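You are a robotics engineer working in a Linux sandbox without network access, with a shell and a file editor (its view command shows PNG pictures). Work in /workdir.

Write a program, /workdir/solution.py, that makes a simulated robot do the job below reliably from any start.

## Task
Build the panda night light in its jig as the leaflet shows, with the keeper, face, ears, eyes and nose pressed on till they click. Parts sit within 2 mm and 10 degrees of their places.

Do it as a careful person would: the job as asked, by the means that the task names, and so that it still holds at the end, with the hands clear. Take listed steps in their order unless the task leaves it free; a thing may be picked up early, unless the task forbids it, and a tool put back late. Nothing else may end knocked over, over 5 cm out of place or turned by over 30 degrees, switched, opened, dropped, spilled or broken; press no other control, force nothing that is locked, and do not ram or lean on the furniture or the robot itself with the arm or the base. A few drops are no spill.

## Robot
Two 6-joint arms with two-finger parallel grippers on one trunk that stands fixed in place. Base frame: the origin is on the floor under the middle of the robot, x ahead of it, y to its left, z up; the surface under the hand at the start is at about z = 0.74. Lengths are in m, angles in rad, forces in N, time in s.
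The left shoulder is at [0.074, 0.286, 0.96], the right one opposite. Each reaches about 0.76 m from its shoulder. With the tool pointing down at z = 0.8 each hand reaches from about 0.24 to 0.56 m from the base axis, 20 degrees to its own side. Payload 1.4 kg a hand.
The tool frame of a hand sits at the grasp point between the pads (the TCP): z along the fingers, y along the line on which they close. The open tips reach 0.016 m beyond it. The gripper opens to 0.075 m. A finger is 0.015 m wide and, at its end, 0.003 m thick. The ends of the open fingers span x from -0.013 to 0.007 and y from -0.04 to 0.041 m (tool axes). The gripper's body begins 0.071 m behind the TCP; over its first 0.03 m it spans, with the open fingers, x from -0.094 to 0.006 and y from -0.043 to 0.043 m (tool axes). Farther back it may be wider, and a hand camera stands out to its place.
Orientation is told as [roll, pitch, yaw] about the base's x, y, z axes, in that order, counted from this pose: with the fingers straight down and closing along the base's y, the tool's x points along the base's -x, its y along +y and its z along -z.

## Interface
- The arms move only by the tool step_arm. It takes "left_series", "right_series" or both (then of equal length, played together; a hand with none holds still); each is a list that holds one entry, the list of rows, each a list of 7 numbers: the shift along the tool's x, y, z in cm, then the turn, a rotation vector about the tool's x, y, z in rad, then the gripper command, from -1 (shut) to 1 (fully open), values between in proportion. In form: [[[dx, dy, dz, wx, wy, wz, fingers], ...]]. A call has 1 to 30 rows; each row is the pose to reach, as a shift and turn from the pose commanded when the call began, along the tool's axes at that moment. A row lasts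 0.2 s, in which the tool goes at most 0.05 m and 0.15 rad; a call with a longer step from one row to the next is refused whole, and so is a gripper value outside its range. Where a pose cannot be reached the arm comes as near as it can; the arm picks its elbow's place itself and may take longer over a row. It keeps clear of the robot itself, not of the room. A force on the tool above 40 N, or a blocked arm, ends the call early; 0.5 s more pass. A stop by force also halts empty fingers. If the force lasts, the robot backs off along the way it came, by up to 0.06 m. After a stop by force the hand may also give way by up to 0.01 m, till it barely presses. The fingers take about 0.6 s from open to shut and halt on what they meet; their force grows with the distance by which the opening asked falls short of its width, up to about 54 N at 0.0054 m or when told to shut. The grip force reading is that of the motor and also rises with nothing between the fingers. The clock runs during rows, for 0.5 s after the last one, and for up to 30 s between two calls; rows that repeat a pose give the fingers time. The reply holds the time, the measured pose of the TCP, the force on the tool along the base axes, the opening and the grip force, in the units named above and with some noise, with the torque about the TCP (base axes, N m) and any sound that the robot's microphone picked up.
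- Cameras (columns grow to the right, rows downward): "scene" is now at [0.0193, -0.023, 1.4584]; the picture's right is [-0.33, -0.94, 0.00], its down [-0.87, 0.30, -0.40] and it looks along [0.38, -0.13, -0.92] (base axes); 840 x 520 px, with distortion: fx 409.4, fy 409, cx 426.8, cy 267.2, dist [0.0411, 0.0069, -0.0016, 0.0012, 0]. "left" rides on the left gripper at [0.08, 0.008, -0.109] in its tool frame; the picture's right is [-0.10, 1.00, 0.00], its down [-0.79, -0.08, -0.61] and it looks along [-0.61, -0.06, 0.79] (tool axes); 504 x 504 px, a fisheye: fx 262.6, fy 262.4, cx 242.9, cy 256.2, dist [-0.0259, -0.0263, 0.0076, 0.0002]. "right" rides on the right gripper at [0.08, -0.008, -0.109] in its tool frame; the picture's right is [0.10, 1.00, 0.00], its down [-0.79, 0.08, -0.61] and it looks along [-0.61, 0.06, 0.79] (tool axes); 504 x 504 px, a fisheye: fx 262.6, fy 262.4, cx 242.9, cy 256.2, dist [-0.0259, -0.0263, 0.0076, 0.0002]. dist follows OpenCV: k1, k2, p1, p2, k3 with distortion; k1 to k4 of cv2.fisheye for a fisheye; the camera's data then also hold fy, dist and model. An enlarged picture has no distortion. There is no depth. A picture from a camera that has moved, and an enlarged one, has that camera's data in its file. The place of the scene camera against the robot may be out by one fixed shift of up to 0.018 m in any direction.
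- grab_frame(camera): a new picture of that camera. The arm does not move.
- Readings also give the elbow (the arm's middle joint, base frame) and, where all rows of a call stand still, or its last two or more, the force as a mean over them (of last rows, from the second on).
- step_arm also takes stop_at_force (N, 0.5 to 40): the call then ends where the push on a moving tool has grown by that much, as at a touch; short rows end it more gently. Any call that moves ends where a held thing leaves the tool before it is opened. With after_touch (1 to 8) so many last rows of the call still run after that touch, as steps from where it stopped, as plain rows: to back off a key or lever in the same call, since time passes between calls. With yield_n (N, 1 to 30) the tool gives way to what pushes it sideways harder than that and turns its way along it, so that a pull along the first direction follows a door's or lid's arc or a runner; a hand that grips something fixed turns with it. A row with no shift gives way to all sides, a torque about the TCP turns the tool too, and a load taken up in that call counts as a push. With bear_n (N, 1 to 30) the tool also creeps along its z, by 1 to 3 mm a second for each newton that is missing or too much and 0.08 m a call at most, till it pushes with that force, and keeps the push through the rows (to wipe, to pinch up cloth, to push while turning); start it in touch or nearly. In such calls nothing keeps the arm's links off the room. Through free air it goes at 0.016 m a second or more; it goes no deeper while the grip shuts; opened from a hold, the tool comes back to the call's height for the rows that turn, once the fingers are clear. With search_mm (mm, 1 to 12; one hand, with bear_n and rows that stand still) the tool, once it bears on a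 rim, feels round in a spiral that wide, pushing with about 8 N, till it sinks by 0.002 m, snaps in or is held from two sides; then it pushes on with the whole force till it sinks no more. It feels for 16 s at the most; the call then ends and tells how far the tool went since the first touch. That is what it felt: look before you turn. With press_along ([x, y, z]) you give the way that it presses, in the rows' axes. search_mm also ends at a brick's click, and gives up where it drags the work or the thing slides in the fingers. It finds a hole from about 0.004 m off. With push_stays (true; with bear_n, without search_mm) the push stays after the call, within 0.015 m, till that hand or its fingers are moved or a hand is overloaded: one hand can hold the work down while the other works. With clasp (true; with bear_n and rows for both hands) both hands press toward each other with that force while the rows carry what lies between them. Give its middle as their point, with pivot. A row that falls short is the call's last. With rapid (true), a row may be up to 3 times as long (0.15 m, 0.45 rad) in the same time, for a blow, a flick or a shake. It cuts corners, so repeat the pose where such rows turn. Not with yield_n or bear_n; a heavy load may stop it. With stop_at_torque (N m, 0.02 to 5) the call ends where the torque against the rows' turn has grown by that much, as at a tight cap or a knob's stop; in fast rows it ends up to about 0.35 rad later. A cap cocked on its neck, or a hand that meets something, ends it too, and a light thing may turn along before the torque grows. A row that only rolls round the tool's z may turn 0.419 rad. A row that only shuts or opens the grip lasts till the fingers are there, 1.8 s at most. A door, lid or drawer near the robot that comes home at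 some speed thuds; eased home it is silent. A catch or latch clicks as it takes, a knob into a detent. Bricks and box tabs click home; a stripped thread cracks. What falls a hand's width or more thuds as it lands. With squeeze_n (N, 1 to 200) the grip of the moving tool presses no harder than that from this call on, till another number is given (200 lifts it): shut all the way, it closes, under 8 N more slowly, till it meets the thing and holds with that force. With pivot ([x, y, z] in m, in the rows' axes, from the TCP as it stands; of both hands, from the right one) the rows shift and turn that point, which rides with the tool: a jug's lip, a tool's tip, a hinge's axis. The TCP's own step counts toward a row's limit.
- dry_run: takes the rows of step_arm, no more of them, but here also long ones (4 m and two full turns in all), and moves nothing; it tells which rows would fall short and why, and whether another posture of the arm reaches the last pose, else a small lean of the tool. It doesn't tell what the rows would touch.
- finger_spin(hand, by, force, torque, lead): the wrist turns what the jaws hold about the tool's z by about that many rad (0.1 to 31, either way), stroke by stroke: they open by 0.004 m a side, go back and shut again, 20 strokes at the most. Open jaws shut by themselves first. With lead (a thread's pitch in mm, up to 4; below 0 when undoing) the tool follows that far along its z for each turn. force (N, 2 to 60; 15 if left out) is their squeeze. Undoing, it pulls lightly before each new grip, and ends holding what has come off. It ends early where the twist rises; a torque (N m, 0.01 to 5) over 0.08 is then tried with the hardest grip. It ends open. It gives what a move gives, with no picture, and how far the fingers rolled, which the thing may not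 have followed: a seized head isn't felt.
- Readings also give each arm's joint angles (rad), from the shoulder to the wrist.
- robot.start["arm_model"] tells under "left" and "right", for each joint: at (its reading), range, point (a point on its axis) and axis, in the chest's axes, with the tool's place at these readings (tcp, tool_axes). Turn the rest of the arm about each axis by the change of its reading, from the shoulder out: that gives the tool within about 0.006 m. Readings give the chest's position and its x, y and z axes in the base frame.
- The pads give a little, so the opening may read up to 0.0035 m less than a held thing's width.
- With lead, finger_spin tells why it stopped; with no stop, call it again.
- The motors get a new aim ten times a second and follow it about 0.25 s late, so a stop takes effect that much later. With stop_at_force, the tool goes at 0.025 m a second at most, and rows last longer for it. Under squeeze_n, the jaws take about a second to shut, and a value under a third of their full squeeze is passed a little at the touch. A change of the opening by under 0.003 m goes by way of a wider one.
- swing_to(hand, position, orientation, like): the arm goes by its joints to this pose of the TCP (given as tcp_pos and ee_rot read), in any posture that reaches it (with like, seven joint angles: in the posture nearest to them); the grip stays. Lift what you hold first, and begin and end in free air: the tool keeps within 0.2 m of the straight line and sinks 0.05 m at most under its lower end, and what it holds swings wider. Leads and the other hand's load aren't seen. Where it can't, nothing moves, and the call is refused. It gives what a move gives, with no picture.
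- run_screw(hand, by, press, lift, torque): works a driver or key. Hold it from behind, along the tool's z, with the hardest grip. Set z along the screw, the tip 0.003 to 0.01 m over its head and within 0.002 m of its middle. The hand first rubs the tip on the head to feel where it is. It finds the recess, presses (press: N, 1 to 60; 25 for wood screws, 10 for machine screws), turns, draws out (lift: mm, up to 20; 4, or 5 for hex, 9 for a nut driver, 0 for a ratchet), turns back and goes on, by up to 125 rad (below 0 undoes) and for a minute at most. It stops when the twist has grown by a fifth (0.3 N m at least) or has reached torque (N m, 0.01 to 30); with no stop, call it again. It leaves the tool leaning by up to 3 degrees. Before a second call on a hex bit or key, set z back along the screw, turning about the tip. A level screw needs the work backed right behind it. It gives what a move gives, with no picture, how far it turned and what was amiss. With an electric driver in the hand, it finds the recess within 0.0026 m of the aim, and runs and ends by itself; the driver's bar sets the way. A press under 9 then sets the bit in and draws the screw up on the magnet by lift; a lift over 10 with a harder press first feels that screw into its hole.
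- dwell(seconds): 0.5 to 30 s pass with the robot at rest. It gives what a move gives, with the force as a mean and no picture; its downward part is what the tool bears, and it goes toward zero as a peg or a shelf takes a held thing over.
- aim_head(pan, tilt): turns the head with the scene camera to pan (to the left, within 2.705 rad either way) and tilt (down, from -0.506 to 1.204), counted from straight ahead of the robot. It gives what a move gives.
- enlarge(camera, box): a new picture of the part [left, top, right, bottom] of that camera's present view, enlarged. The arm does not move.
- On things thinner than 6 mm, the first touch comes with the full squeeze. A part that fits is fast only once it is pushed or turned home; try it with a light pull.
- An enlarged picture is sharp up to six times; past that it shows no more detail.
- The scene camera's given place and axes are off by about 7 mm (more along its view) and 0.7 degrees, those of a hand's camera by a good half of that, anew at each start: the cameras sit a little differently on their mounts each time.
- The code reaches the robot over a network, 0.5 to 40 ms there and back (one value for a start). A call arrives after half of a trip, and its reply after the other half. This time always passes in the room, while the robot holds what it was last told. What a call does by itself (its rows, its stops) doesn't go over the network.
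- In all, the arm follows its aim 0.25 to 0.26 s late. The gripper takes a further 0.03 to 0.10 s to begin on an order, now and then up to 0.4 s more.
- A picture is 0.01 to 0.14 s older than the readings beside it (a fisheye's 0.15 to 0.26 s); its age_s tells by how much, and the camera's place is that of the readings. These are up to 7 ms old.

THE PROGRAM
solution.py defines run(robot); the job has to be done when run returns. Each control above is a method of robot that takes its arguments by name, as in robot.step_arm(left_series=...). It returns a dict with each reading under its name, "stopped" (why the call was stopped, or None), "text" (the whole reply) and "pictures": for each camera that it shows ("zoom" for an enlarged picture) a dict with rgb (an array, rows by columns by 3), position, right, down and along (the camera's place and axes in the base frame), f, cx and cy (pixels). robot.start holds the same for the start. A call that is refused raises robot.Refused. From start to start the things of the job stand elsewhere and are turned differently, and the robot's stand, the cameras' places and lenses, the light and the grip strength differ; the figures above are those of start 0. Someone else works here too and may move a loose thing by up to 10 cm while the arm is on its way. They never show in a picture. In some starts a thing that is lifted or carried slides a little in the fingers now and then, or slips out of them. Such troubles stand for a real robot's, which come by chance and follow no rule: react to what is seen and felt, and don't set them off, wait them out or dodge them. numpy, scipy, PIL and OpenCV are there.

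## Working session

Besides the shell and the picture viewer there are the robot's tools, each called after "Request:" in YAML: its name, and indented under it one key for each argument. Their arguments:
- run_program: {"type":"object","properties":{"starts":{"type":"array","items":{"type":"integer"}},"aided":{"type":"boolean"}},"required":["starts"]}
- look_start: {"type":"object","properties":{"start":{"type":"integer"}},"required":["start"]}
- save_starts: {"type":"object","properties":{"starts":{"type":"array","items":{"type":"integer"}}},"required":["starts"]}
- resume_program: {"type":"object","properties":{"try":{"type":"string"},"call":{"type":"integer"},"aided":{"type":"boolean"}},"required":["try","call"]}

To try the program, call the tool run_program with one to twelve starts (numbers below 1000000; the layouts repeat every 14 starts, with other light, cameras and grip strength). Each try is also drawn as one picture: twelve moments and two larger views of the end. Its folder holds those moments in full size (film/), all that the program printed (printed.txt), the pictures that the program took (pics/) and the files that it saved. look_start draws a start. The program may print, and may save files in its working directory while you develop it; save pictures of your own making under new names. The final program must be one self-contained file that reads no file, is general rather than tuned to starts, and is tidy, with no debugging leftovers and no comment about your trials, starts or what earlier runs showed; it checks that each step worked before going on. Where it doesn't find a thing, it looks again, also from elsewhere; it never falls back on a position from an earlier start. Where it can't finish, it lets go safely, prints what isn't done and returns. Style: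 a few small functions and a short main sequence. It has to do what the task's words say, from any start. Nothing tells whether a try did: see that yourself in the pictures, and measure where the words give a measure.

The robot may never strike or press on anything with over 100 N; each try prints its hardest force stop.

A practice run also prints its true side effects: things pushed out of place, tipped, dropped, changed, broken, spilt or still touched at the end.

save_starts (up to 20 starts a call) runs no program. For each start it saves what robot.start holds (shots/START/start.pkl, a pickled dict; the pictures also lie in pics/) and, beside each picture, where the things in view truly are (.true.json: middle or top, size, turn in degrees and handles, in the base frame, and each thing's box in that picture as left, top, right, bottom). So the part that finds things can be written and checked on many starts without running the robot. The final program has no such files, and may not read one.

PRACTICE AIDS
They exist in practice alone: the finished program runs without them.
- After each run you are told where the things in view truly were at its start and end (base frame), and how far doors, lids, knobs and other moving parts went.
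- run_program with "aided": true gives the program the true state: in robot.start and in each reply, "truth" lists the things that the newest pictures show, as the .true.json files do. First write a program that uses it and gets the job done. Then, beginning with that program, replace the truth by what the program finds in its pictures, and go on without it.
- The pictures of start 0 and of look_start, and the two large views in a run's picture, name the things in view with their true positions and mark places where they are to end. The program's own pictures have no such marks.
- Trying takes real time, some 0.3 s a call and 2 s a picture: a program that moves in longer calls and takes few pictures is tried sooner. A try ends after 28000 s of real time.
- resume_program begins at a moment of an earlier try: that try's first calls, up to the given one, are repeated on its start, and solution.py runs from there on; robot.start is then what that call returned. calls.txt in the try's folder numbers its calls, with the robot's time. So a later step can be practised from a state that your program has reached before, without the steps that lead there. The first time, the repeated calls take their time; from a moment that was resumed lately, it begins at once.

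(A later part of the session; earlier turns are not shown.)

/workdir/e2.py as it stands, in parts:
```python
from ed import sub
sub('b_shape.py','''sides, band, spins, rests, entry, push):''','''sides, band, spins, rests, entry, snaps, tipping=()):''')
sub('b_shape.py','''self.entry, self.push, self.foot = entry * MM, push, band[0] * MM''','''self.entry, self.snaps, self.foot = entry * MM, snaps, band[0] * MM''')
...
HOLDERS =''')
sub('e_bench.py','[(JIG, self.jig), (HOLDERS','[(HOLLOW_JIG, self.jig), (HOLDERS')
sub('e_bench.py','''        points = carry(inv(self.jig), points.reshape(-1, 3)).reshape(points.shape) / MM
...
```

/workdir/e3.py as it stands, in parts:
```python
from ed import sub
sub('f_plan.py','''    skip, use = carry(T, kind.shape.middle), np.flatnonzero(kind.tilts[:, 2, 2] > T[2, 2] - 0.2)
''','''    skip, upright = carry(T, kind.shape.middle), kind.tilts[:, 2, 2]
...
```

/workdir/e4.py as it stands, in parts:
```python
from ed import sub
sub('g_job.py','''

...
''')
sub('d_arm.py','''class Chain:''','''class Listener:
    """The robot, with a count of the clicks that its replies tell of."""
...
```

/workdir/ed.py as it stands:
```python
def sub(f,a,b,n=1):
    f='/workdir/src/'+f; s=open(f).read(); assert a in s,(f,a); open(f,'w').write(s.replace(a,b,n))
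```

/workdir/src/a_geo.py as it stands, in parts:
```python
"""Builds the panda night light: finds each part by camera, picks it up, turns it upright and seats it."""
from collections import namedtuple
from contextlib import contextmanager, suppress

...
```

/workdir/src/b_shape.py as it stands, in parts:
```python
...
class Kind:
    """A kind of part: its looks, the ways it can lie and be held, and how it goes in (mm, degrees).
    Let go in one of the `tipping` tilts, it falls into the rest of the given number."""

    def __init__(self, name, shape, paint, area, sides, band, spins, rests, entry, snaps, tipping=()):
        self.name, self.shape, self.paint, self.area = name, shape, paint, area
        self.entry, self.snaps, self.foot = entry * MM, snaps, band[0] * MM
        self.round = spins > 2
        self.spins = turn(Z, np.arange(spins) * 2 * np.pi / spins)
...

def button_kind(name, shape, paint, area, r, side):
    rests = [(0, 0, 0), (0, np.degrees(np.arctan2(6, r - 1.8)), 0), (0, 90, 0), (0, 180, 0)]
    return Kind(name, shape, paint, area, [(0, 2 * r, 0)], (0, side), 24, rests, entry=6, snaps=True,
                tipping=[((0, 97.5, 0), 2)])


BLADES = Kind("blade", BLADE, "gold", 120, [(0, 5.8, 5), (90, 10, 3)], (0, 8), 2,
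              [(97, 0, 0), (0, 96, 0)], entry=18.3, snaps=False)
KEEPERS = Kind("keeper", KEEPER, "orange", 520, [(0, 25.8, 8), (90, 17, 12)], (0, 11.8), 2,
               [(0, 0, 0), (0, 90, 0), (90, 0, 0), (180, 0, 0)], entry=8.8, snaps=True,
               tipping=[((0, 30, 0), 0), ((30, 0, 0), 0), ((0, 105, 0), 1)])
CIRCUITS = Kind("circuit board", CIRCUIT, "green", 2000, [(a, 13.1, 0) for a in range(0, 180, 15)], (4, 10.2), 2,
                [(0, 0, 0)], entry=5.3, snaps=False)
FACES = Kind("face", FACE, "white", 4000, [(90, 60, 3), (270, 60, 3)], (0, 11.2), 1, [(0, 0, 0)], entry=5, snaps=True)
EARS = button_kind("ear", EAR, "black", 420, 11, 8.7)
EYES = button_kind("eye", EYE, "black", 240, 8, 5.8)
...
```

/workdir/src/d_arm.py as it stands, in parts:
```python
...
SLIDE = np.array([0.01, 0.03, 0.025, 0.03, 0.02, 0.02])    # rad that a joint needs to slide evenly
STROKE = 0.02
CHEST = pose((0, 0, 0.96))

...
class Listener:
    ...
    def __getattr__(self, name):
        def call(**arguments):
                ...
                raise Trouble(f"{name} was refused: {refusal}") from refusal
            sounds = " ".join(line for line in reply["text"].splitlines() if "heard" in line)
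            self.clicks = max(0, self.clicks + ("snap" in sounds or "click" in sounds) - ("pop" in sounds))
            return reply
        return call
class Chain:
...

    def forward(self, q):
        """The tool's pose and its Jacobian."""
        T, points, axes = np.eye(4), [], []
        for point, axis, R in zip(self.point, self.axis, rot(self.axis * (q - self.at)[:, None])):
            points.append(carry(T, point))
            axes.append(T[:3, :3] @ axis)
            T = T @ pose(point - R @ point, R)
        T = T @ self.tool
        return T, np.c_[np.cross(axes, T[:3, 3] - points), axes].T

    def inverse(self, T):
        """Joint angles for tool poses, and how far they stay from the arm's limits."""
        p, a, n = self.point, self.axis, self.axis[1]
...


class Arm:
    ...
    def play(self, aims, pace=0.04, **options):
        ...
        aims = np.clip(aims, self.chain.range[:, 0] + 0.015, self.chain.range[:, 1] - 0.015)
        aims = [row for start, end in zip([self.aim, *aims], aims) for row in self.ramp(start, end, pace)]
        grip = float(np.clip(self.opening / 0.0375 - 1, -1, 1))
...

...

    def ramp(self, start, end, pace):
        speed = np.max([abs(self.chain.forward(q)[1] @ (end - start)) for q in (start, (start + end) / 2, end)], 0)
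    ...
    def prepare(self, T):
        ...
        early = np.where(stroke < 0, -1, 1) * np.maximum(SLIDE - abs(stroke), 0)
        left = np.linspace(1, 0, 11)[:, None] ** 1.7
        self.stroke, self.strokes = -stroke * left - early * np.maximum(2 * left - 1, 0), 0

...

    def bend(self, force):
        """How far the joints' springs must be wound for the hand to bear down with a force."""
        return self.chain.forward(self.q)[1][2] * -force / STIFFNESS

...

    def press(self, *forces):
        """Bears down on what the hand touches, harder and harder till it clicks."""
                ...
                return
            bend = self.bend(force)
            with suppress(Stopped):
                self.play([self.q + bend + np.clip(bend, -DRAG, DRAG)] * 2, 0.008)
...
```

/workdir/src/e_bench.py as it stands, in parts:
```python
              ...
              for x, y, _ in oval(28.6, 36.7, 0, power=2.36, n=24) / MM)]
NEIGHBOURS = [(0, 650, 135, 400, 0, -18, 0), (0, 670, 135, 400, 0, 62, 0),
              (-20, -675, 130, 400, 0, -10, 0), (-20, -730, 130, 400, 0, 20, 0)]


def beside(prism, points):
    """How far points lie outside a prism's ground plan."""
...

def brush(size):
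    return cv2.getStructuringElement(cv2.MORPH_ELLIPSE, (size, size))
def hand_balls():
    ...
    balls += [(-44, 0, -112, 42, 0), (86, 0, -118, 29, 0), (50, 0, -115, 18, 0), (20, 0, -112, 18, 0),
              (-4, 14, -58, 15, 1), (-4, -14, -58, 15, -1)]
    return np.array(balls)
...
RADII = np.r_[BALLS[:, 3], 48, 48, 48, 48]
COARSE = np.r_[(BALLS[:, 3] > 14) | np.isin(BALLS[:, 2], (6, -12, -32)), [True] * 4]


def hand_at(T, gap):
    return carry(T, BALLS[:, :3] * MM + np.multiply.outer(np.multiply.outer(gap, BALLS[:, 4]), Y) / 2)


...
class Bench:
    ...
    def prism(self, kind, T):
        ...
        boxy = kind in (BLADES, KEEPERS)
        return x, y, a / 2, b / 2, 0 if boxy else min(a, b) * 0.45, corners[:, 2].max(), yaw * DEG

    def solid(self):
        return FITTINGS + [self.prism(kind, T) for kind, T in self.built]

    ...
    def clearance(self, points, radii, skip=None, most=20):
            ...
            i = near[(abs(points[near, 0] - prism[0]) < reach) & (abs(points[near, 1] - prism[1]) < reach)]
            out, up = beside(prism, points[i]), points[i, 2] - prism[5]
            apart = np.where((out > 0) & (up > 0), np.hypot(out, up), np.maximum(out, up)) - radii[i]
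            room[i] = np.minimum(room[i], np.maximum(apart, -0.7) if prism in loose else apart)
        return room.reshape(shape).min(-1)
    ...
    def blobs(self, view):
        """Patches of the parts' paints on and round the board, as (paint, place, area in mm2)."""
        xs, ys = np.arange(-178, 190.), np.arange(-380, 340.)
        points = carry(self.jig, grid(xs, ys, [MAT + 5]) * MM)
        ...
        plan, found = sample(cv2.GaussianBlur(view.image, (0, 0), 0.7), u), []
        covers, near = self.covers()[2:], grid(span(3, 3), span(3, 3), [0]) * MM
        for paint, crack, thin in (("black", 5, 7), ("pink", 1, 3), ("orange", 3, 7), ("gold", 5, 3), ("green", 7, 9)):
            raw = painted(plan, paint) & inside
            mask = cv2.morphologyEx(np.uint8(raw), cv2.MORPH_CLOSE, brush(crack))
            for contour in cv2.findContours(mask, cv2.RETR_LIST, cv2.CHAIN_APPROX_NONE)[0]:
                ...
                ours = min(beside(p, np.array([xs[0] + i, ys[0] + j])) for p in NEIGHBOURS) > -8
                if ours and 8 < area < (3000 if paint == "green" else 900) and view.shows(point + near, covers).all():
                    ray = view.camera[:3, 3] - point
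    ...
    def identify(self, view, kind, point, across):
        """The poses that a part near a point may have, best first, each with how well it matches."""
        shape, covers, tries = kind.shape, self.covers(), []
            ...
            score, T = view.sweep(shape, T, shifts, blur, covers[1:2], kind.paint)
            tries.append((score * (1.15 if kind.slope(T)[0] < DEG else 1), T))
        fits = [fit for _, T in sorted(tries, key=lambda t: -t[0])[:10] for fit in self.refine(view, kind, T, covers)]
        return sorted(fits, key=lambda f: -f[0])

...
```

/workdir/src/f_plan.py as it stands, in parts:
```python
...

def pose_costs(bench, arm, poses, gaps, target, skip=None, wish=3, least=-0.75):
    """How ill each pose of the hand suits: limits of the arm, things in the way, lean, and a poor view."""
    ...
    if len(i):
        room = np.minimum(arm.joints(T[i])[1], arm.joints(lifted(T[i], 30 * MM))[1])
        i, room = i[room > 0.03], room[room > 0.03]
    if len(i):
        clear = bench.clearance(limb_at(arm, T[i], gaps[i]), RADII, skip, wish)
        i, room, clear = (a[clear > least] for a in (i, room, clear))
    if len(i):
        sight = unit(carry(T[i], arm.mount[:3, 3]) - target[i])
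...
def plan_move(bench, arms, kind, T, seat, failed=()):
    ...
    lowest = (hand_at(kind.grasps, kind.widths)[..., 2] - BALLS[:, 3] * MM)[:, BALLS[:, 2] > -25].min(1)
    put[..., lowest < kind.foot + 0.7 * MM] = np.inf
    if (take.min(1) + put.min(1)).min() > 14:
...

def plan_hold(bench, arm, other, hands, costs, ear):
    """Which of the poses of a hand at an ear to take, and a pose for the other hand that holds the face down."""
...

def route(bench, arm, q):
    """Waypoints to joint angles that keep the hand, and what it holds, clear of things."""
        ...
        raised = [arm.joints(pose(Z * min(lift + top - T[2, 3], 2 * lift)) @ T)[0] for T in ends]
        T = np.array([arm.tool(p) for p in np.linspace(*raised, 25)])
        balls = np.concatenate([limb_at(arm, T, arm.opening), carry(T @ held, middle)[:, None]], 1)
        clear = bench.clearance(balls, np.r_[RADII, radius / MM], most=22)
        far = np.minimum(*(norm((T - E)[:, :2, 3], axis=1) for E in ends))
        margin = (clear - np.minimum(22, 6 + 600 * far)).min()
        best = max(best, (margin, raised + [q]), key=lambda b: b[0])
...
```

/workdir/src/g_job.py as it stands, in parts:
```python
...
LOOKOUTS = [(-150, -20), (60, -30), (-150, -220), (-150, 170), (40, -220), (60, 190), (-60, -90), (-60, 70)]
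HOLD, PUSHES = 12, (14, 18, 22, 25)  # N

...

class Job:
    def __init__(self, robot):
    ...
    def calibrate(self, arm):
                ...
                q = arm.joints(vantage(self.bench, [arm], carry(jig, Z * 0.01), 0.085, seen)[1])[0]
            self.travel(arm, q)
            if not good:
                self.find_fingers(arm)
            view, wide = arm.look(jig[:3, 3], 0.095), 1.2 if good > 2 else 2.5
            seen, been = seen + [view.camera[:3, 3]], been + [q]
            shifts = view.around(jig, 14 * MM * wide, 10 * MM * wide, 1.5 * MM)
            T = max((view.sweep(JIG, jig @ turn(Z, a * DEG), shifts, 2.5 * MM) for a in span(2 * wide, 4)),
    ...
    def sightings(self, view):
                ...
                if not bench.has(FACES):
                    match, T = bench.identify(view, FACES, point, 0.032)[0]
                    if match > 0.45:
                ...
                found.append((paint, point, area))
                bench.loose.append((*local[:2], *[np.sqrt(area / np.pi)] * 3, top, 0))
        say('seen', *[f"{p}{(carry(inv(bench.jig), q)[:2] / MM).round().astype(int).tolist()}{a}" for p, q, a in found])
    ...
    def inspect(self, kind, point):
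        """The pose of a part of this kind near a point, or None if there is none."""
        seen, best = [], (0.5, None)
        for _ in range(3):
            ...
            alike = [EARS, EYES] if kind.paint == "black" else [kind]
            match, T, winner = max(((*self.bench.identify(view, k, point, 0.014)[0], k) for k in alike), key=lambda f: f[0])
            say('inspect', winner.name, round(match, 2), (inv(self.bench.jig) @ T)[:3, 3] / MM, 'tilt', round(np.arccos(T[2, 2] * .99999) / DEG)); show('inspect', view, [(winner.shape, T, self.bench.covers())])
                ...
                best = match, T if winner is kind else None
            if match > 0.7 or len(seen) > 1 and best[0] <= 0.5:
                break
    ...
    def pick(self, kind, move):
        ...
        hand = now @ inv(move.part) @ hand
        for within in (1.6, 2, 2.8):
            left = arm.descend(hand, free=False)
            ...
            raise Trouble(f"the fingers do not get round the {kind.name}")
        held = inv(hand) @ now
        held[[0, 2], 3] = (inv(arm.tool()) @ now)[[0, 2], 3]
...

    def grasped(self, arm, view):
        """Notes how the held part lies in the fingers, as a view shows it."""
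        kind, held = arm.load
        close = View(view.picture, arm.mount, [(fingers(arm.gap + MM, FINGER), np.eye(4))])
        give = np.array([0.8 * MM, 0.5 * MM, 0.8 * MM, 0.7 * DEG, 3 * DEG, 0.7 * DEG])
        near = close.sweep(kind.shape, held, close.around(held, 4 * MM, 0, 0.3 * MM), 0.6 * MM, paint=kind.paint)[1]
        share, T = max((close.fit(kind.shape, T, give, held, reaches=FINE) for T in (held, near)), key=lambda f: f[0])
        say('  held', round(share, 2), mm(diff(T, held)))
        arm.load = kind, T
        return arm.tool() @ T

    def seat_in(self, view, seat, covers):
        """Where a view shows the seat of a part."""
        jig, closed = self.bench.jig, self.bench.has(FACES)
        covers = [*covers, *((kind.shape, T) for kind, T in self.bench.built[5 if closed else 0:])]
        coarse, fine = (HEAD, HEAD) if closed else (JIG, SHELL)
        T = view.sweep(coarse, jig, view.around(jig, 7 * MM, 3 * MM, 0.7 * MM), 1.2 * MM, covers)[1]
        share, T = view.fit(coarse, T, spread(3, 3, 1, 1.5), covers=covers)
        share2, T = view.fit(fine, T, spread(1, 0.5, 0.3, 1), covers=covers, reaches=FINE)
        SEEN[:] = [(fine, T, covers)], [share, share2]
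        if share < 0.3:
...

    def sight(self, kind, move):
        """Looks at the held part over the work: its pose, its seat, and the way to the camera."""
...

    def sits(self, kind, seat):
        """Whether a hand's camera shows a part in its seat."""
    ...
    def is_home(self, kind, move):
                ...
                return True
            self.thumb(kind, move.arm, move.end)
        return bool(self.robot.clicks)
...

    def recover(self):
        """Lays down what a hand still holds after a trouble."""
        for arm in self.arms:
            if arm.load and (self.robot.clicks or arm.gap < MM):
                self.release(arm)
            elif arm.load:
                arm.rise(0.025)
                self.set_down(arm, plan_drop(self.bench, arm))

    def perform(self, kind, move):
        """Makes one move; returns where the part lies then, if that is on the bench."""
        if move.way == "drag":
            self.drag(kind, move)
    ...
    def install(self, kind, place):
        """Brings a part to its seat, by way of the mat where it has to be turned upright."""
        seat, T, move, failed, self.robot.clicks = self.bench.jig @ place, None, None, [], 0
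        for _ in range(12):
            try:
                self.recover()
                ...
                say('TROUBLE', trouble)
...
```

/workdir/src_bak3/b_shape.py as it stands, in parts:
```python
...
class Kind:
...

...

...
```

View /workdir/m.png

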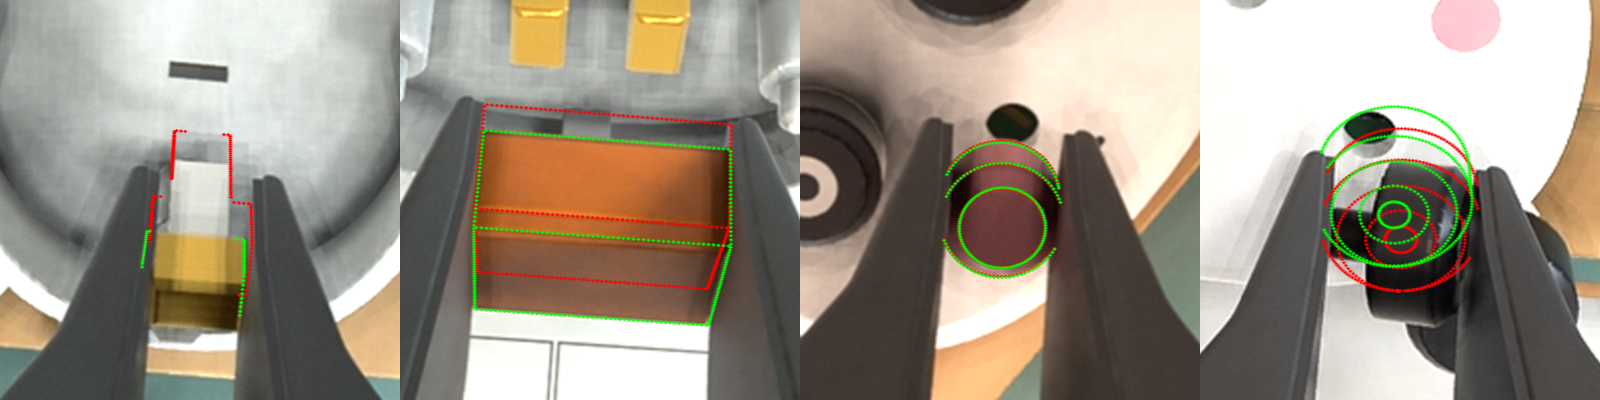

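```bash
cd /workdir && rm -rf src_bak6 && cp -r src src_bak6 && cat > /tmp/e.py <<'EOF'
from ed import sub
def cut(f,a,b,new):
    p='/workdir/src/'+f; s=open(p).read(); i=s.index(a); j=s.index(b,i) if b else len(s); open(p,'w').write(s[:i]+new+s[j:])
# ---- kinds
sub('b_shape.py','''    """A kind of part: its looks, the ways it can lie and be held, and how it goes in (mm, degrees).
    Let go in one of the `tipping` tilts, it falls into the rest of the given number."""

    def __init__(self, name, shape, paint, area, sides, band, spins, rests, entry, snaps, tipping=()):
        self.name, self.shape, self.paint, self.area = name, shape, paint, area
        self.entry, self.snaps, self.foot = entry * MM, snaps, band[0] * MM
''','''    """A kind of part: its looks, the ways it can lie and be held, and how it goes in (mm, degrees, N).
    Let go in one of the `tipping` tilts, it falls into the rest of the given number.
    Only grips up to `widest` leave the fingers room at its seat."""

    def __init__(self, name, shape, paint, area, sides, band, spins, rests, entry, push, snaps, tipping=(), widest=75):
        self.name, self.shape, self.paint, self.area = name, shape, paint, area
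        self.entry, self.push, self.snaps, self.foot, self.widest = entry * MM, push, snaps, band[0] * MM, widest * MM
''')
sub('b_shape.py','def button_kind(name, shape, paint, area, r, side):','def button_kind(name, shape, paint, area, r, side, push):')
sub('b_shape.py','entry=6, snaps=True','entry=6, push=push, snaps=True')
sub('b_shape.py','entry=18.3, snaps','entry=18.3, push=8, snaps')
sub('b_shape.py','entry=8.8, snaps','entry=8.8, push=10, snaps')
sub('b_shape.py','((0, 105, 0), 1)])','((0, 105, 0), 1)], widest=20)')
sub('b_shape.py','entry=5.3, snaps','entry=5.3, push=7, snaps')
sub('b_shape.py','1, [(0, 0, 0)], entry=5, snaps','1,\n             [(0, 0, 0)], entry=5, push=10, snaps')
sub('b_shape.py','11, 8.7)','11, 8.7, push=0)'); sub('b_shape.py','8, 5.8)','8, 5.8, push=6)'); sub('b_shape.py','6, 6.1)','6, 6.1, push=6)')
# ---- arm
sub('d_arm.py','STROKE = 0.02\n','STROKE = 0.028\n')
sub('d_arm.py','''            sounds = " ".join(line for line in reply["text"].splitlines() if "heard" in line)
            self.clicks = max(0, self.clicks + ("snap" in sounds or "click" in sounds) - ("pop" in sounds))
''','''            for sound in re.findall("snap|click|pop", " ".join(re.findall("heard.*", reply["text"]))):
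                self.clicks = max(0, self.clicks + (-1 if sound == "pop" else 1))
''')
sub('a_geo.py','from collections import namedtuple\nfrom contextlib import contextmanager, suppress','import re\nfrom collections import namedtuple\nfrom contextlib import suppress')
cut('d_arm.py','    def forward(self, q):','    def inverse(','''    def forward(self, q):
        """Tool poses for joint angles."""
        T = np.eye(4)
        for point, axis, angles in zip(self.point, self.axis, np.transpose(q - self.at)):
            T = T @ pose(point) @ turn(axis, angles) @ pose(-point)
        return T @ self.tool

    def jacobian(self, q):
        T = self.forward(q + np.eye(7, 6) * 1e-6)
        return np.c_[T[:6, :3, 3] - T[6, :3, 3], rotvec(T[:6, :3, :3] @ T[6, :3, :3].T)].T * 1e6

''')
import re
for f in ('d_arm.py','g_job.py'):
    p='/workdir/src/'+f; s=open(p).read()
    s=re.sub(r'forward\(([^()]*(?:\([^()]*\)[^()]*)*)\)\[1\]',r'jacobian(\1)',s); s=re.sub(r'forward\(([^()]*(?:\([^()]*\)[^()]*)*)\)\[0\]',r'forward(\1)',s); open(p,'w').write(s)
sub('d_arm.py','''        return nudge(CHEST, e[6:12]) @ inv(CHEST) @ self.chain.forward(q + e[:6]) @''','''        return nudge(CHEST, e[6:12]) @ inv(CHEST) @ self.chain.forward(q + e[..., :6]) @'''.replace('..., ',''))
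cut('d_arm.py','            back = inv(self.chain.forward(self.aim))','    def ramp(','''            steps, gap = inv(self.chain.forward(self.aim)) @ self.chain.forward(aims[i:i + 30]), self.gap
            rows = [[*(T[:3, 3] * 100).tolist(), *rotvec(T[:3, :3]).tolist(), grip] for T in steps]
            self.note(self.robot.step_arm(**{self.side + "_series": [rows]}, **options))
            self.aim, why = aims[i:i + 30][-1], self.reply["stopped"]
            if why or "out of reach" in self.reply["text"]:
                self.aim = self.q
                if "left the tool" in str(why) and abs(self.gap - gap) < 1.5 * MM:
                    return self.play(aims[i + norm(aims[i:i + 30] - self.q, axis=1).argmin():], pace)
                raise (Stopped if why else Trouble)(f"the {self.side} arm was held up")

''')
sub('d_arm.py','aims = [row for start, end in zip([self.aim, *aims], aims) for row in self.ramp(start, end, pace)]','aims = np.vstack([self.ramp(start, end, pace) for start, end in zip([self.aim, *aims], aims)])')
sub('d_arm.py','left = np.linspace(1, 0, 11)[:, None] ** 1.7','left = np.linspace(1, 0, 13)[:, None] ** 1.7')
sub('d_arm.py','np.maximum(2 * left - 1, 0)','np.maximum(3 * left - 2, 0)')
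sub('d_arm.py','''    def bend(self, force):
        """How far the joints' springs must be wound for the hand to bear down with a force."""
        return self.chain.jacobian(self.q)[2] * -force / STIFFNESS''','''    def bend(self, force, lever=(0, 0, 0)):
        """How far the joints' springs must be wound for the hand to bear down, at a lever from its tool point."""
        return np.r_[Z, np.cross(lever, Z)] @ self.chain.jacobian(self.q) * -force / STIFFNESS''')
sub('d_arm.py','def press(self, *forces):','def press(self, *forces, lever=(0, 0, 0)):')
sub('d_arm.py','bend = self.bend(force)\n','bend = self.bend(force, lever)\n')
# ---- bench
sub('e_bench.py','def brush(size):','''def apart(prism, points):
    """How far points lie from a prism."""
    out, up = beside(prism, points), points[..., 2] - prism[5]
    return np.where((out > 0) & (up > 0), np.hypot(out, up), np.maximum(out, up))


def brush(size):''')
sub('e_bench.py','''            out, up = beside(prism, points[i]), points[i, 2] - prism[5]
            apart = np.where((out > 0) & (up > 0), np.hypot(out, up), np.maximum(out, up)) - radii[i]
            room[i] = np.minimum(room[i], np.maximum(apart, -0.7) if prism in loose else apart)''','''            room[i] = np.minimum(room[i], np.maximum(apart(prism, points[i]) - radii[i], -0.7 if prism in loose else -99))''')
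sub('e_bench.py','def beside(','PLATE = (62, 0, 106, 440, 0, 876, 0)  # the robot\'s own shoulder plate, in the base frame\n\n\ndef beside(')
sub('e_bench.py','(-20, -730, 130, 400, 0, 20, 0)]\n\n\n','(-20, -730, 130, 400, 0, 20, 0)]\n')
sub('e_bench.py','(-4, 14, -58, 15, 1), (-4, -14, -58, 15, -1)]','*((x, 14 * s, -58, 15, s) for x in (-4, -84) for s in BOTH)]')
cut('e_bench.py','COARSE =','\n\ndef hand_at','')
sub('e_bench.py','0 if boxy else min(a, b) * 0.45,','0 if boxy else min(a, b) * 0.48,')
sub('e_bench.py','''        return FITTINGS + [self.prism(kind, T) for kind, T in self.built]''','''        built = [self.prism(kind, T) for kind, T in self.built if kind is not FACES]
        return FITTINGS + built + FACE_PRISMS * self.has(FACES)''')
sub('e_bench.py','NEIGHBOURS = ','FACE_PRISMS = [(0, 0, 30 - inset, 38 - inset, 29 - inset, top, 0) for inset, top in ((0, 26.5), (1.3, 29), (3, 30.4))]\nNEIGHBOURS = ')
sub('e_bench.py','np.arange(-178, 190.)','np.arange(-215, 190.)')
sub('e_bench.py','''        covers, near = self.covers()[2:], grid(span(3, 3), span(3, 3), [0]) * MM
''','''        near = grid(span(3, 3), span(3, 3), [0]) * MM
''')
sub('e_bench.py','''            raw = painted(plan, paint) & inside
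''','''            raw, built = painted(plan, paint) & inside, [(k.shape, T) for k, T in self.built if k.paint == paint]
            raw[raw] = View(view.picture, view.camera).shows(points[raw.ravel()], built)
''')
sub('e_bench.py','''                if ours and 8 < area < (3000 if paint == "green" else 900) and view.shows(point + near, covers).all():''','''                fair = 8 < area < (3000 if paint == "green" else 900) and xs[0] + i > -174
                if ours and fair and view.shows(point + near, [(LEAFLET, self.leaflet)]).all():''')
sub('e_bench.py','''            tries.append((score * (1.15 if kind.slope(T)[0] < DEG else 1), T))''','''            if not any(k is kind and norm((T - seat)[:3, 3]) < 5 * MM for k, seat in self.built):
                tries.append((score * (1.15 if kind.slope(T)[0] < DEG else 1), T))''')
sub('e_bench.py','''        return sorted(fits, key=lambda f: -f[0])''','''        return max(fits, key=lambda f: f[0], default=(0, pose(point)))''')
sub('e_bench.py','''"""The poses that a part near a point may have, best first, each with how well it matches."""''','''"""How well a loose part of this kind near a point matches a view at best, and its pose then."""''')
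sub('g_job.py','point, 0.032)[0]','point, 0.032)'); sub('g_job.py','point, 0.014)[0]','point, 0.014)')
# ---- plan
sub('f_plan.py','def pose_costs(','''def headroom(arm, q, gap):
    """How far (mm) a hand is reckoned to be from the shoulder plate; the robot lets it go no nearer."""
    return (apart(PLATE, limb_at(arm, arm.chain.forward(q), gap) / MM) - RADII).min(-1)


def pose_costs(''')
sub('f_plan.py','''        room = np.minimum(arm.joints(T[i])[1], arm.joints(lifted(T[i], 30 * MM))[1])
        i, room = i[room > 0.03], room[room > 0.03]
''','''        q, room = arm.joints(T[i])
        room = np.minimum(room, arm.joints(lifted(T[i], 30 * MM))[1])
        i, q, room = (a[room > 0.03] for a in (i, q, room))
''')
sub('f_plan.py','''RADII, skip, wish)
''','''RADII, skip, wish)
        clear = np.minimum(clear, headroom(arm, q, gaps[i]))
''')
sub('f_plan.py','put[..., lowest < kind.foot + 0.7 * MM] = np.inf','put[..., (lowest < kind.foot + 0.7 * MM) | (kind.widths > kind.widest)] = np.inf')
cut('f_plan.py','def plan_hold(','def route(','''def plan_press(bench, arms, kind, seat):
    """An arm, a pose of its hand and the gap of its fingers for pressing a part home with the fingertips.
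    An ear's tab has nothing under it, so there the second fingertip holds the face down."""
    top = carry(seat, Z * kind.shape.corners[:, 2].max())
    hands, gap = pose(top) @ stances(0.016), 0
    if kind is EARS:
        face = carry(bench.jig @ FACE_SEAT, Z * FACE_SOLID[:, 2].max())
        y = unit(top - face)
        x = unit(np.cross(Z, y))
        bridge, gap = pose((top + face) / 2, np.c_[x, y, np.cross(x, y)]), norm(top - face) - 2.4 * MM
        hands = np.concatenate([bridge @ turn(Z, a) @ turn(Y, span(45, 5) * DEG) @ spot(0, 0, -16) for a in (0, np.pi)])
    hands = hands @ pose(X * np.clip(hands[:, 2, :1] * 30, -4, 5) * MM)  # a leaning tip touches with its corner
    a, i = cheapest([pose_costs(bench, arm, lifted(hands, 4 * MM), gap, top + Z * 2 * MM) for arm in arms],
                    f"press the {kind.name} home")
    return arms[a], hands[i], gap


''')
sub('f_plan.py','''        T = np.array([arm.tool(p) for p in np.linspace(*raised, 25)])
''','''        way = np.linspace(*raised, 25)
        T = arm.tool(way)
''')
sub('f_plan.py','''radius / MM], most=22)
''','''radius / MM], most=22)
        clear = np.minimum(clear, headroom(arm, way, arm.opening))
''')
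# ---- job
sub('g_job.py','HOLD, PUSHES = 12, (14, 18, 22, 25)  # N','PUSHES = (14, 18, 22, 25)  # N')
sub('g_job.py','''            self.travel(arm, q)
            if not good:
                self.find_fingers(arm)
            view, wide = arm.look(jig[:3, 3], 0.095), 1.2 if good > 2 else 2.5
            seen, been = seen + [view.camera[:3, 3]], been + [q]
''','''            seen, been = seen + [carry(arm.tool(q), arm.mount[:3, 3])], been + [q]
            try:
                self.travel(arm, q)
            except Trouble as trouble:
                say('TROUBLE', trouble)
                self.retire(arm)
                continue
            if not good:
                self.find_fingers(arm)
            view, wide = arm.look(jig[:3, 3], 0.095), 1.2 if good > 2 else 2.5
''')
sub('g_job.py','''                bench.loose.append((*local[:2], *[np.sqrt(area / np.pi)] * 3, top, 0))''','''                if beside(FITTINGS[2], local) > 0:
                    bench.loose.append((*local[:2], *[np.sqrt(area / np.pi)] * 3, top, 0))''')
sub('g_job.py','seen, best = [], (0.5, None)','seen, best = [], (0.58, None)')
sub('g_job.py','len(seen) > 1 and best[0] <= 0.5:','match < 0.2 or len(seen) > 1 and best[0] <= 0.58:')
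cut('g_job.py','        for within in (1.6, 2, 2.8):','        held = inv(hand) @ now','''        left = arm.descend(hand, free=False)[:3] @ hand[:3, :3]
        say('  left', left / MM)
        if (abs(left) > np.array([3, 3.5, 2.8]) * MM).any():
            arm.rise(above)
            raise Trouble(f"the fingers do not get round the {kind.name}")
''')
cut('g_job.py','    def grasped(','    def seat_in(','''    def grasped(self, arm, view):
        """Notes how the held part lies in the fingers, also if it has slid; returns how well the view matches."""
        kind, held = arm.load
        close = View(view.picture, arm.mount, [(fingers(arm.gap + MM, FINGER), np.eye(4))])
        give = np.array([0.8 * MM, 0.5 * MM, 0.8 * MM, 0.7 * DEG, 3 * DEG, 0.7 * DEG])
        best, middle = close.fit(kind.shape, held, give, reaches=FINE)[1], pose(carry(held, kind.shape.middle))
        match = close.match(kind, best)
        for pitch in (0, 8, -8, 16, -16):
            if match < 0.72:
                T = middle @ turn(Y, pitch * DEG) @ inv(middle) @ held
                shifts = close.around(T, 6.5 * MM, 0, 0.3 * MM)
                T = close.sweep(kind.shape, T, shifts[abs(shifts[:, 1]) < MM], 0.6 * MM, paint=kind.paint)[1]
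                T = close.fit(kind.shape, T, give, reaches=FINE)[1]
                if close.match(kind, T) > max(0.5, match + 0.1):
                    best, match = T, close.match(kind, T)
        say('  held', round(match, 2), mm(diff(best, held)))
        arm.load = kind, best
        return match

''')
sub('g_job.py','share, T = view.fit(coarse, T, spread(3, 3, 1, 1.5), covers=covers)','share, T = view.fit(coarse, T, spread(3, 3, 2.5 if closed else 1, 1.5), covers=covers)')
cut('g_job.py','    def sight(','    def sits(','''    def sight(self, kind, move, free=False):
        """Looks at the held part over the work: its pose, its seat, and the way to the camera."""
        arm = move.arm
        self.check_grip(move)
        view = arm.look((move.end[:3, 3] + carry(self.bench.jig, Z * 0.02)) / 2, 0.06 if kind is FACES else 0.05)
        if self.grasped(arm, view) < 0.42 and free:
            show('askew', view, [(kind.shape, arm.tool() @ arm.load[1])])
            raise Trouble(f"the {kind.name} is askew in the fingers")
        part = arm.tool() @ arm.load[1]
        seat = self.seat_in(view, move.end, [(kind.shape, part)])
        say('  sight', np.array(SEEN[1]), 'seat', mm(diff(seat, move.end)), 'part', mm(diff(part, seat))); show('sight', view, [(kind.shape, part)] + SEEN[0])
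        return part, seat, unit(view.camera[:3, 3] - part[:3, 3])

    def entry(self, kind, move):
        """The pose of the hand at which the held part is about to enter its seat."""
        return pose(Z * kind.entry) @ self.sight(kind, move, free=True)[1] @ inv(move.arm.load[1])

    def feel(self, kind, move):
        """Touches the held part's peg down on the face; returns by how much the camera misjudges its distance."""
        arm, inward = move.arm, (self.bench.jig - move.end)[:3, 3]
        move = move._replace(end=pose(inward * [0.5, 0.4, 0] + Z * 0.016) @ move.end)
        self.arrive(arm, pose(Z * kind.entry) @ move.end @ inv(arm.load[1]), 0.007)
        arm.descend(self.entry(kind, move), free=False, beyond=6 * MM)
        arm.relax()
        part, seat, ray = self.sight(kind, move)
        arm.rise(0.012)
        return misjudged(miss(kind, part, seat), ray)

    def insert(self, kind, move):
        """Sets the held part into its seat; after a miss, what the touch showed corrects the aim.
        An ear's tab tips under a push, so an ear is aimed better first and is only slipped in."""
        arm = move.arm
        shift = felt = self.feel(kind, move) if kind is EARS else np.zeros(3)
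        self.arrive(arm, pose(shift + Z * kind.entry) @ move.end @ inv(arm.load[1]), 0.007)
        for k in range(12):
            if k % 4 == 0:
                entry = self.entry(kind, move)
            hand = pose(shift) @ entry
            arm.descend(hand, free=False, beyond=4.5 * MM if kind is EARS else min(kind.entry + 4 * MM, 13 * MM))
            depth = (hand - arm.tool())[2, 3]
            if kind is BLADES and depth > 2.6 * MM:
                arm.slide(pose(-Z * (kind.entry + 3 * MM)) @ hand)
            if kind.push and (kind is not BLADES or depth > 2.6 * MM):
                arm.press(kind.push + k / 2)
            arm.relax()
            say('  PECK', k, 'depth %.1f %.1f' % (depth / MM, (hand - arm.tool())[2, 3] / MM), 'shift', shift / MM)
            if self.robot.clicks:
                return
            part, seat, ray = self.sight(kind, move)
            if is_seated(kind, pose(-felt) @ part, seat, ray):
                return arm.press(*PUSHES * (kind in (KEEPERS, FACES)))
            off = miss(kind, part, seat)
            if off[2] > -4 * MM:
                bias = misjudged(off, ray)
                shift = (shift - (off - bias) * (0.8 if k == 0 else 0.55)) * [1, 1, 0] + Z * bias[2]
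            arm.rise(0.008 - off[2])
            if norm(shift[:2]) > 7 * MM:
                break
            if k % 4 == 3:
                arm.hover(pose(shift + Z * 0.007) @ entry, MM)
        raise Trouble(f"the {kind.name} does not go in")

    def seat(self, kind, move):
        """Brings the held part to its seat and lets go of it there."""
        self.insert(kind, move)
        self.release(move.arm)

    def thumb(self, kind, seat):
        """Presses a part home with the fingertips."""
        arm, hand, gap = plan_press(self.bench, self.arms, kind, seat)
        arm.opening = gap
        self.arrive(arm, hand, 0.012)
        view = arm.look((seat[:3, 3] + carry(self.bench.jig, Z * 0.02)) / 2, 0.05)
        there = self.seat_in(view, seat, [(kind.shape, seat)])
        say('  thumb', arm.side, hand[:3, 2], mm(diff(there, seat))); show('thumb', view, [(kind.shape, there)] + SEEN[0])
        hand = pose((there - seat)[:3, 3]) @ hand
        left = arm.descend(hand, free=False, beyond=4 * MM)
        say('  left', left[:3] / MM)
        arm.press(10, *PUSHES, lever=(there - hand)[:3, 3] * [0.3, 0.3, 0])
        show('pressed', arm.look((seat[:3, 3] + carry(self.bench.jig, Z * 0.02)) / 2, 0.05), [(kind.shape, there)] + SEEN[0])
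        arm.rise(0.025)

''')
sub('g_job.py','class Job:','''def miss(kind, part, seat):
    """How far a part's lowest point is from the mouth of its seat."""
    tip = Z * kind.shape.corners[:, 2].min()
    return carry(part, tip) - carry(seat, tip + Z * kind.entry)


def misjudged(off, ray):
    """The error along the line of sight that makes a touching part seem off the surface."""
    return ray * np.clip(off[2] * ray[2] / (ray[2] ** 2 + 0.07), -3.5 * MM, 3.5 * MM)


class Job:''')
sub('g_job.py','self.thumb(kind, move.arm, move.end)','self.thumb(kind, move.end)')
cut('g_job.py','    def recover(','    def perform(','''    def recover(self):
        """After a trouble: takes both hands back, which makes their aim sure again, and lays down what they hold."""
        for arm in self.arms:
            if arm.load and (self.robot.clicks or arm.gap < MM):
                self.release(arm)
            elif arm.load:
                arm.rise(0.025)
            self.retire(arm)
            if arm.load:
                self.set_down(arm, plan_drop(self.bench, arm))

''')
sub('g_job.py','''seat, T, move, failed, self.robot.clicks = self.bench.jig @ place, None, None, [], 0''','''seat, T, move, failed, troubled, self.robot.clicks = self.bench.jig @ place, None, None, [], False, 0''')
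sub('g_job.py','''                self.recover()
''','''                if troubled:
                    self.recover()
                troubled = False
''')
sub('g_job.py','T, failed = None, failed + [move.hand if move else np.eye(4)]','T, failed, troubled = None, failed + [move.hand if move else np.eye(4)], True')
s=open('t8.py').read(); a=s.index("                if kind is EARS:"); b=s.index("                break\n            T=m.end")
open('t8.py','w').write(s[:a]+'''                if kind.snaps:
                    try: a,h,g=plan_press(B,arms,kind,B.jig@place); txt+=' p%s%.0f'%(a.side[0],np.arccos(-h[2,2]*.9999)/DEG)*(kind is EARS)
                    except Trouble: txt+=' NOPRESS'
'''+s[b:])
EOF
PYTHONPATH=. python3 /tmp/e.py; grep -n "forward(\|jacobian(" src/d_arm.py src/g_job.py | cut -c1-150; (python3 t8.py 0 2 4 6 8 10 12 > a.txt 2>&1 & python3 t8.py 1 3 5 7 9 11 13 > b.txt 2>&1; wait); cat a.txt b.txt
```

```text
src/d_arm.py:48:    def forward(self, q):
src/d_arm.py:55:    def jacobian(self, q):
src/d_arm.py:56:        T = self.forward(q + np.eye(7, 6) * 1e-6)
src/d_arm.py:93:        self.mount = self.told_mount = inv(self.chain.forward(self.q)) @ camera_pose(self.lens)
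src/d_arm.py:108:        return nudge(CHEST, e[6:12]) @ inv(CHEST) @ self.chain.forward(q + e[:6]) @ pose(e[12:15], rot(e[15:]))
src/d_arm.py:129:        T = self.chain.forward(q)
src/d_arm.py:140:            steps, gap = inv(self.chain.forward(self.aim)) @ self.chain.forward(aims[i:i + 30]), self.gap
src/d_arm.py:151:        speed = np.max([abs(self.chain.jacobian(q) @ (end - start)) for q in (start, (start + end) / 2, end)], 0)
src/d_arm.py:161:        J = self.chain.jacobian(self.joints(T)[0])
src/d_arm.py:196:        return np.r_[Z, np.cross(lever, Z)] @ self.chain.jacobian(self.q) * -force / STIFFNESS
src/g_job.py:119:        self.bench.place_plate(diff(arm.tool(q), arm.chain.forward(q))[:3])
0 ear l0/1 pr6 | ear(179) r64/23~ r30/8>179 l22/38>97 r9/45 pr6 45s
2 kee(28) l11/6>30 r3/15 | ear r1/8 pr6 | ear r0/1 pr8 | eye(90) r13/15>44 r4/22 64s
4 bla? | bla? | kee l17/1>1 r8/23 | ear l5/23 pl26 | ear r4/23 pr21 | eye(45) r13/30>44 r4/22 78s
6 kee NO | fac(22) r7/36 | ear l1/1 pl16 | ear(179) r31/30>97 l11/23>33 r1/18 pr16 116s
8 kee l14/8>1 r3/15 | ear r8/8 pr6 | ear r0/1 pr6 128s
10 kee NO | ear r3/23 pl16 | ear(34) r2/19 pr16 138s
12 bla NO | kee l12/1>1 r4/15 | fac r11/15>1 r2/15 | ear r9/30 pl35 | ear r9/23 pr31 | nos r16/38>1 r4/15 150s
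1 kee(90) NO | ear r3/23 pl16 | ear r1/1 pr16 | nos(179) l30/45>97 l13/8>55 l5/25 36s
3 kee(90) l24/23>30 r3/8 | fac(20) r14/1~ r1/20 | ear l0/1 pl8 | ear r0/1 pr8 | eye(179) r26/45>97 r12/23>44 r4/22 77s
5 bla? | kee r16/8>1 r3/8 | ear r1/15 pr12 | ear r3/23 pr12 91s
7 ear r1/8 pr6 | ear r0/1 pr8 | eye(45) r52/42~ r5/23 101s
9 fac r28/8~ r12/8>1 l1/8 | ear r1/8 pl6 | ear r0/1 pl6 108s
11 bla? | bla? | fac r13/23>1 l3/15 | ear l10/23 pl31 | ear l10/30 pr35 | eye r44/30~ r9/30 114s
13 kee l61/36~ l26/38>30 r6/23 | ear(179) r46/8>179 r38/38>97 l25/30>33 r11/10 pl31 | ear l14/38 pr31 | eye l23/38>1 l5/23 | eye(45) r43/1~ r12/1>44 r5/22 153s
```

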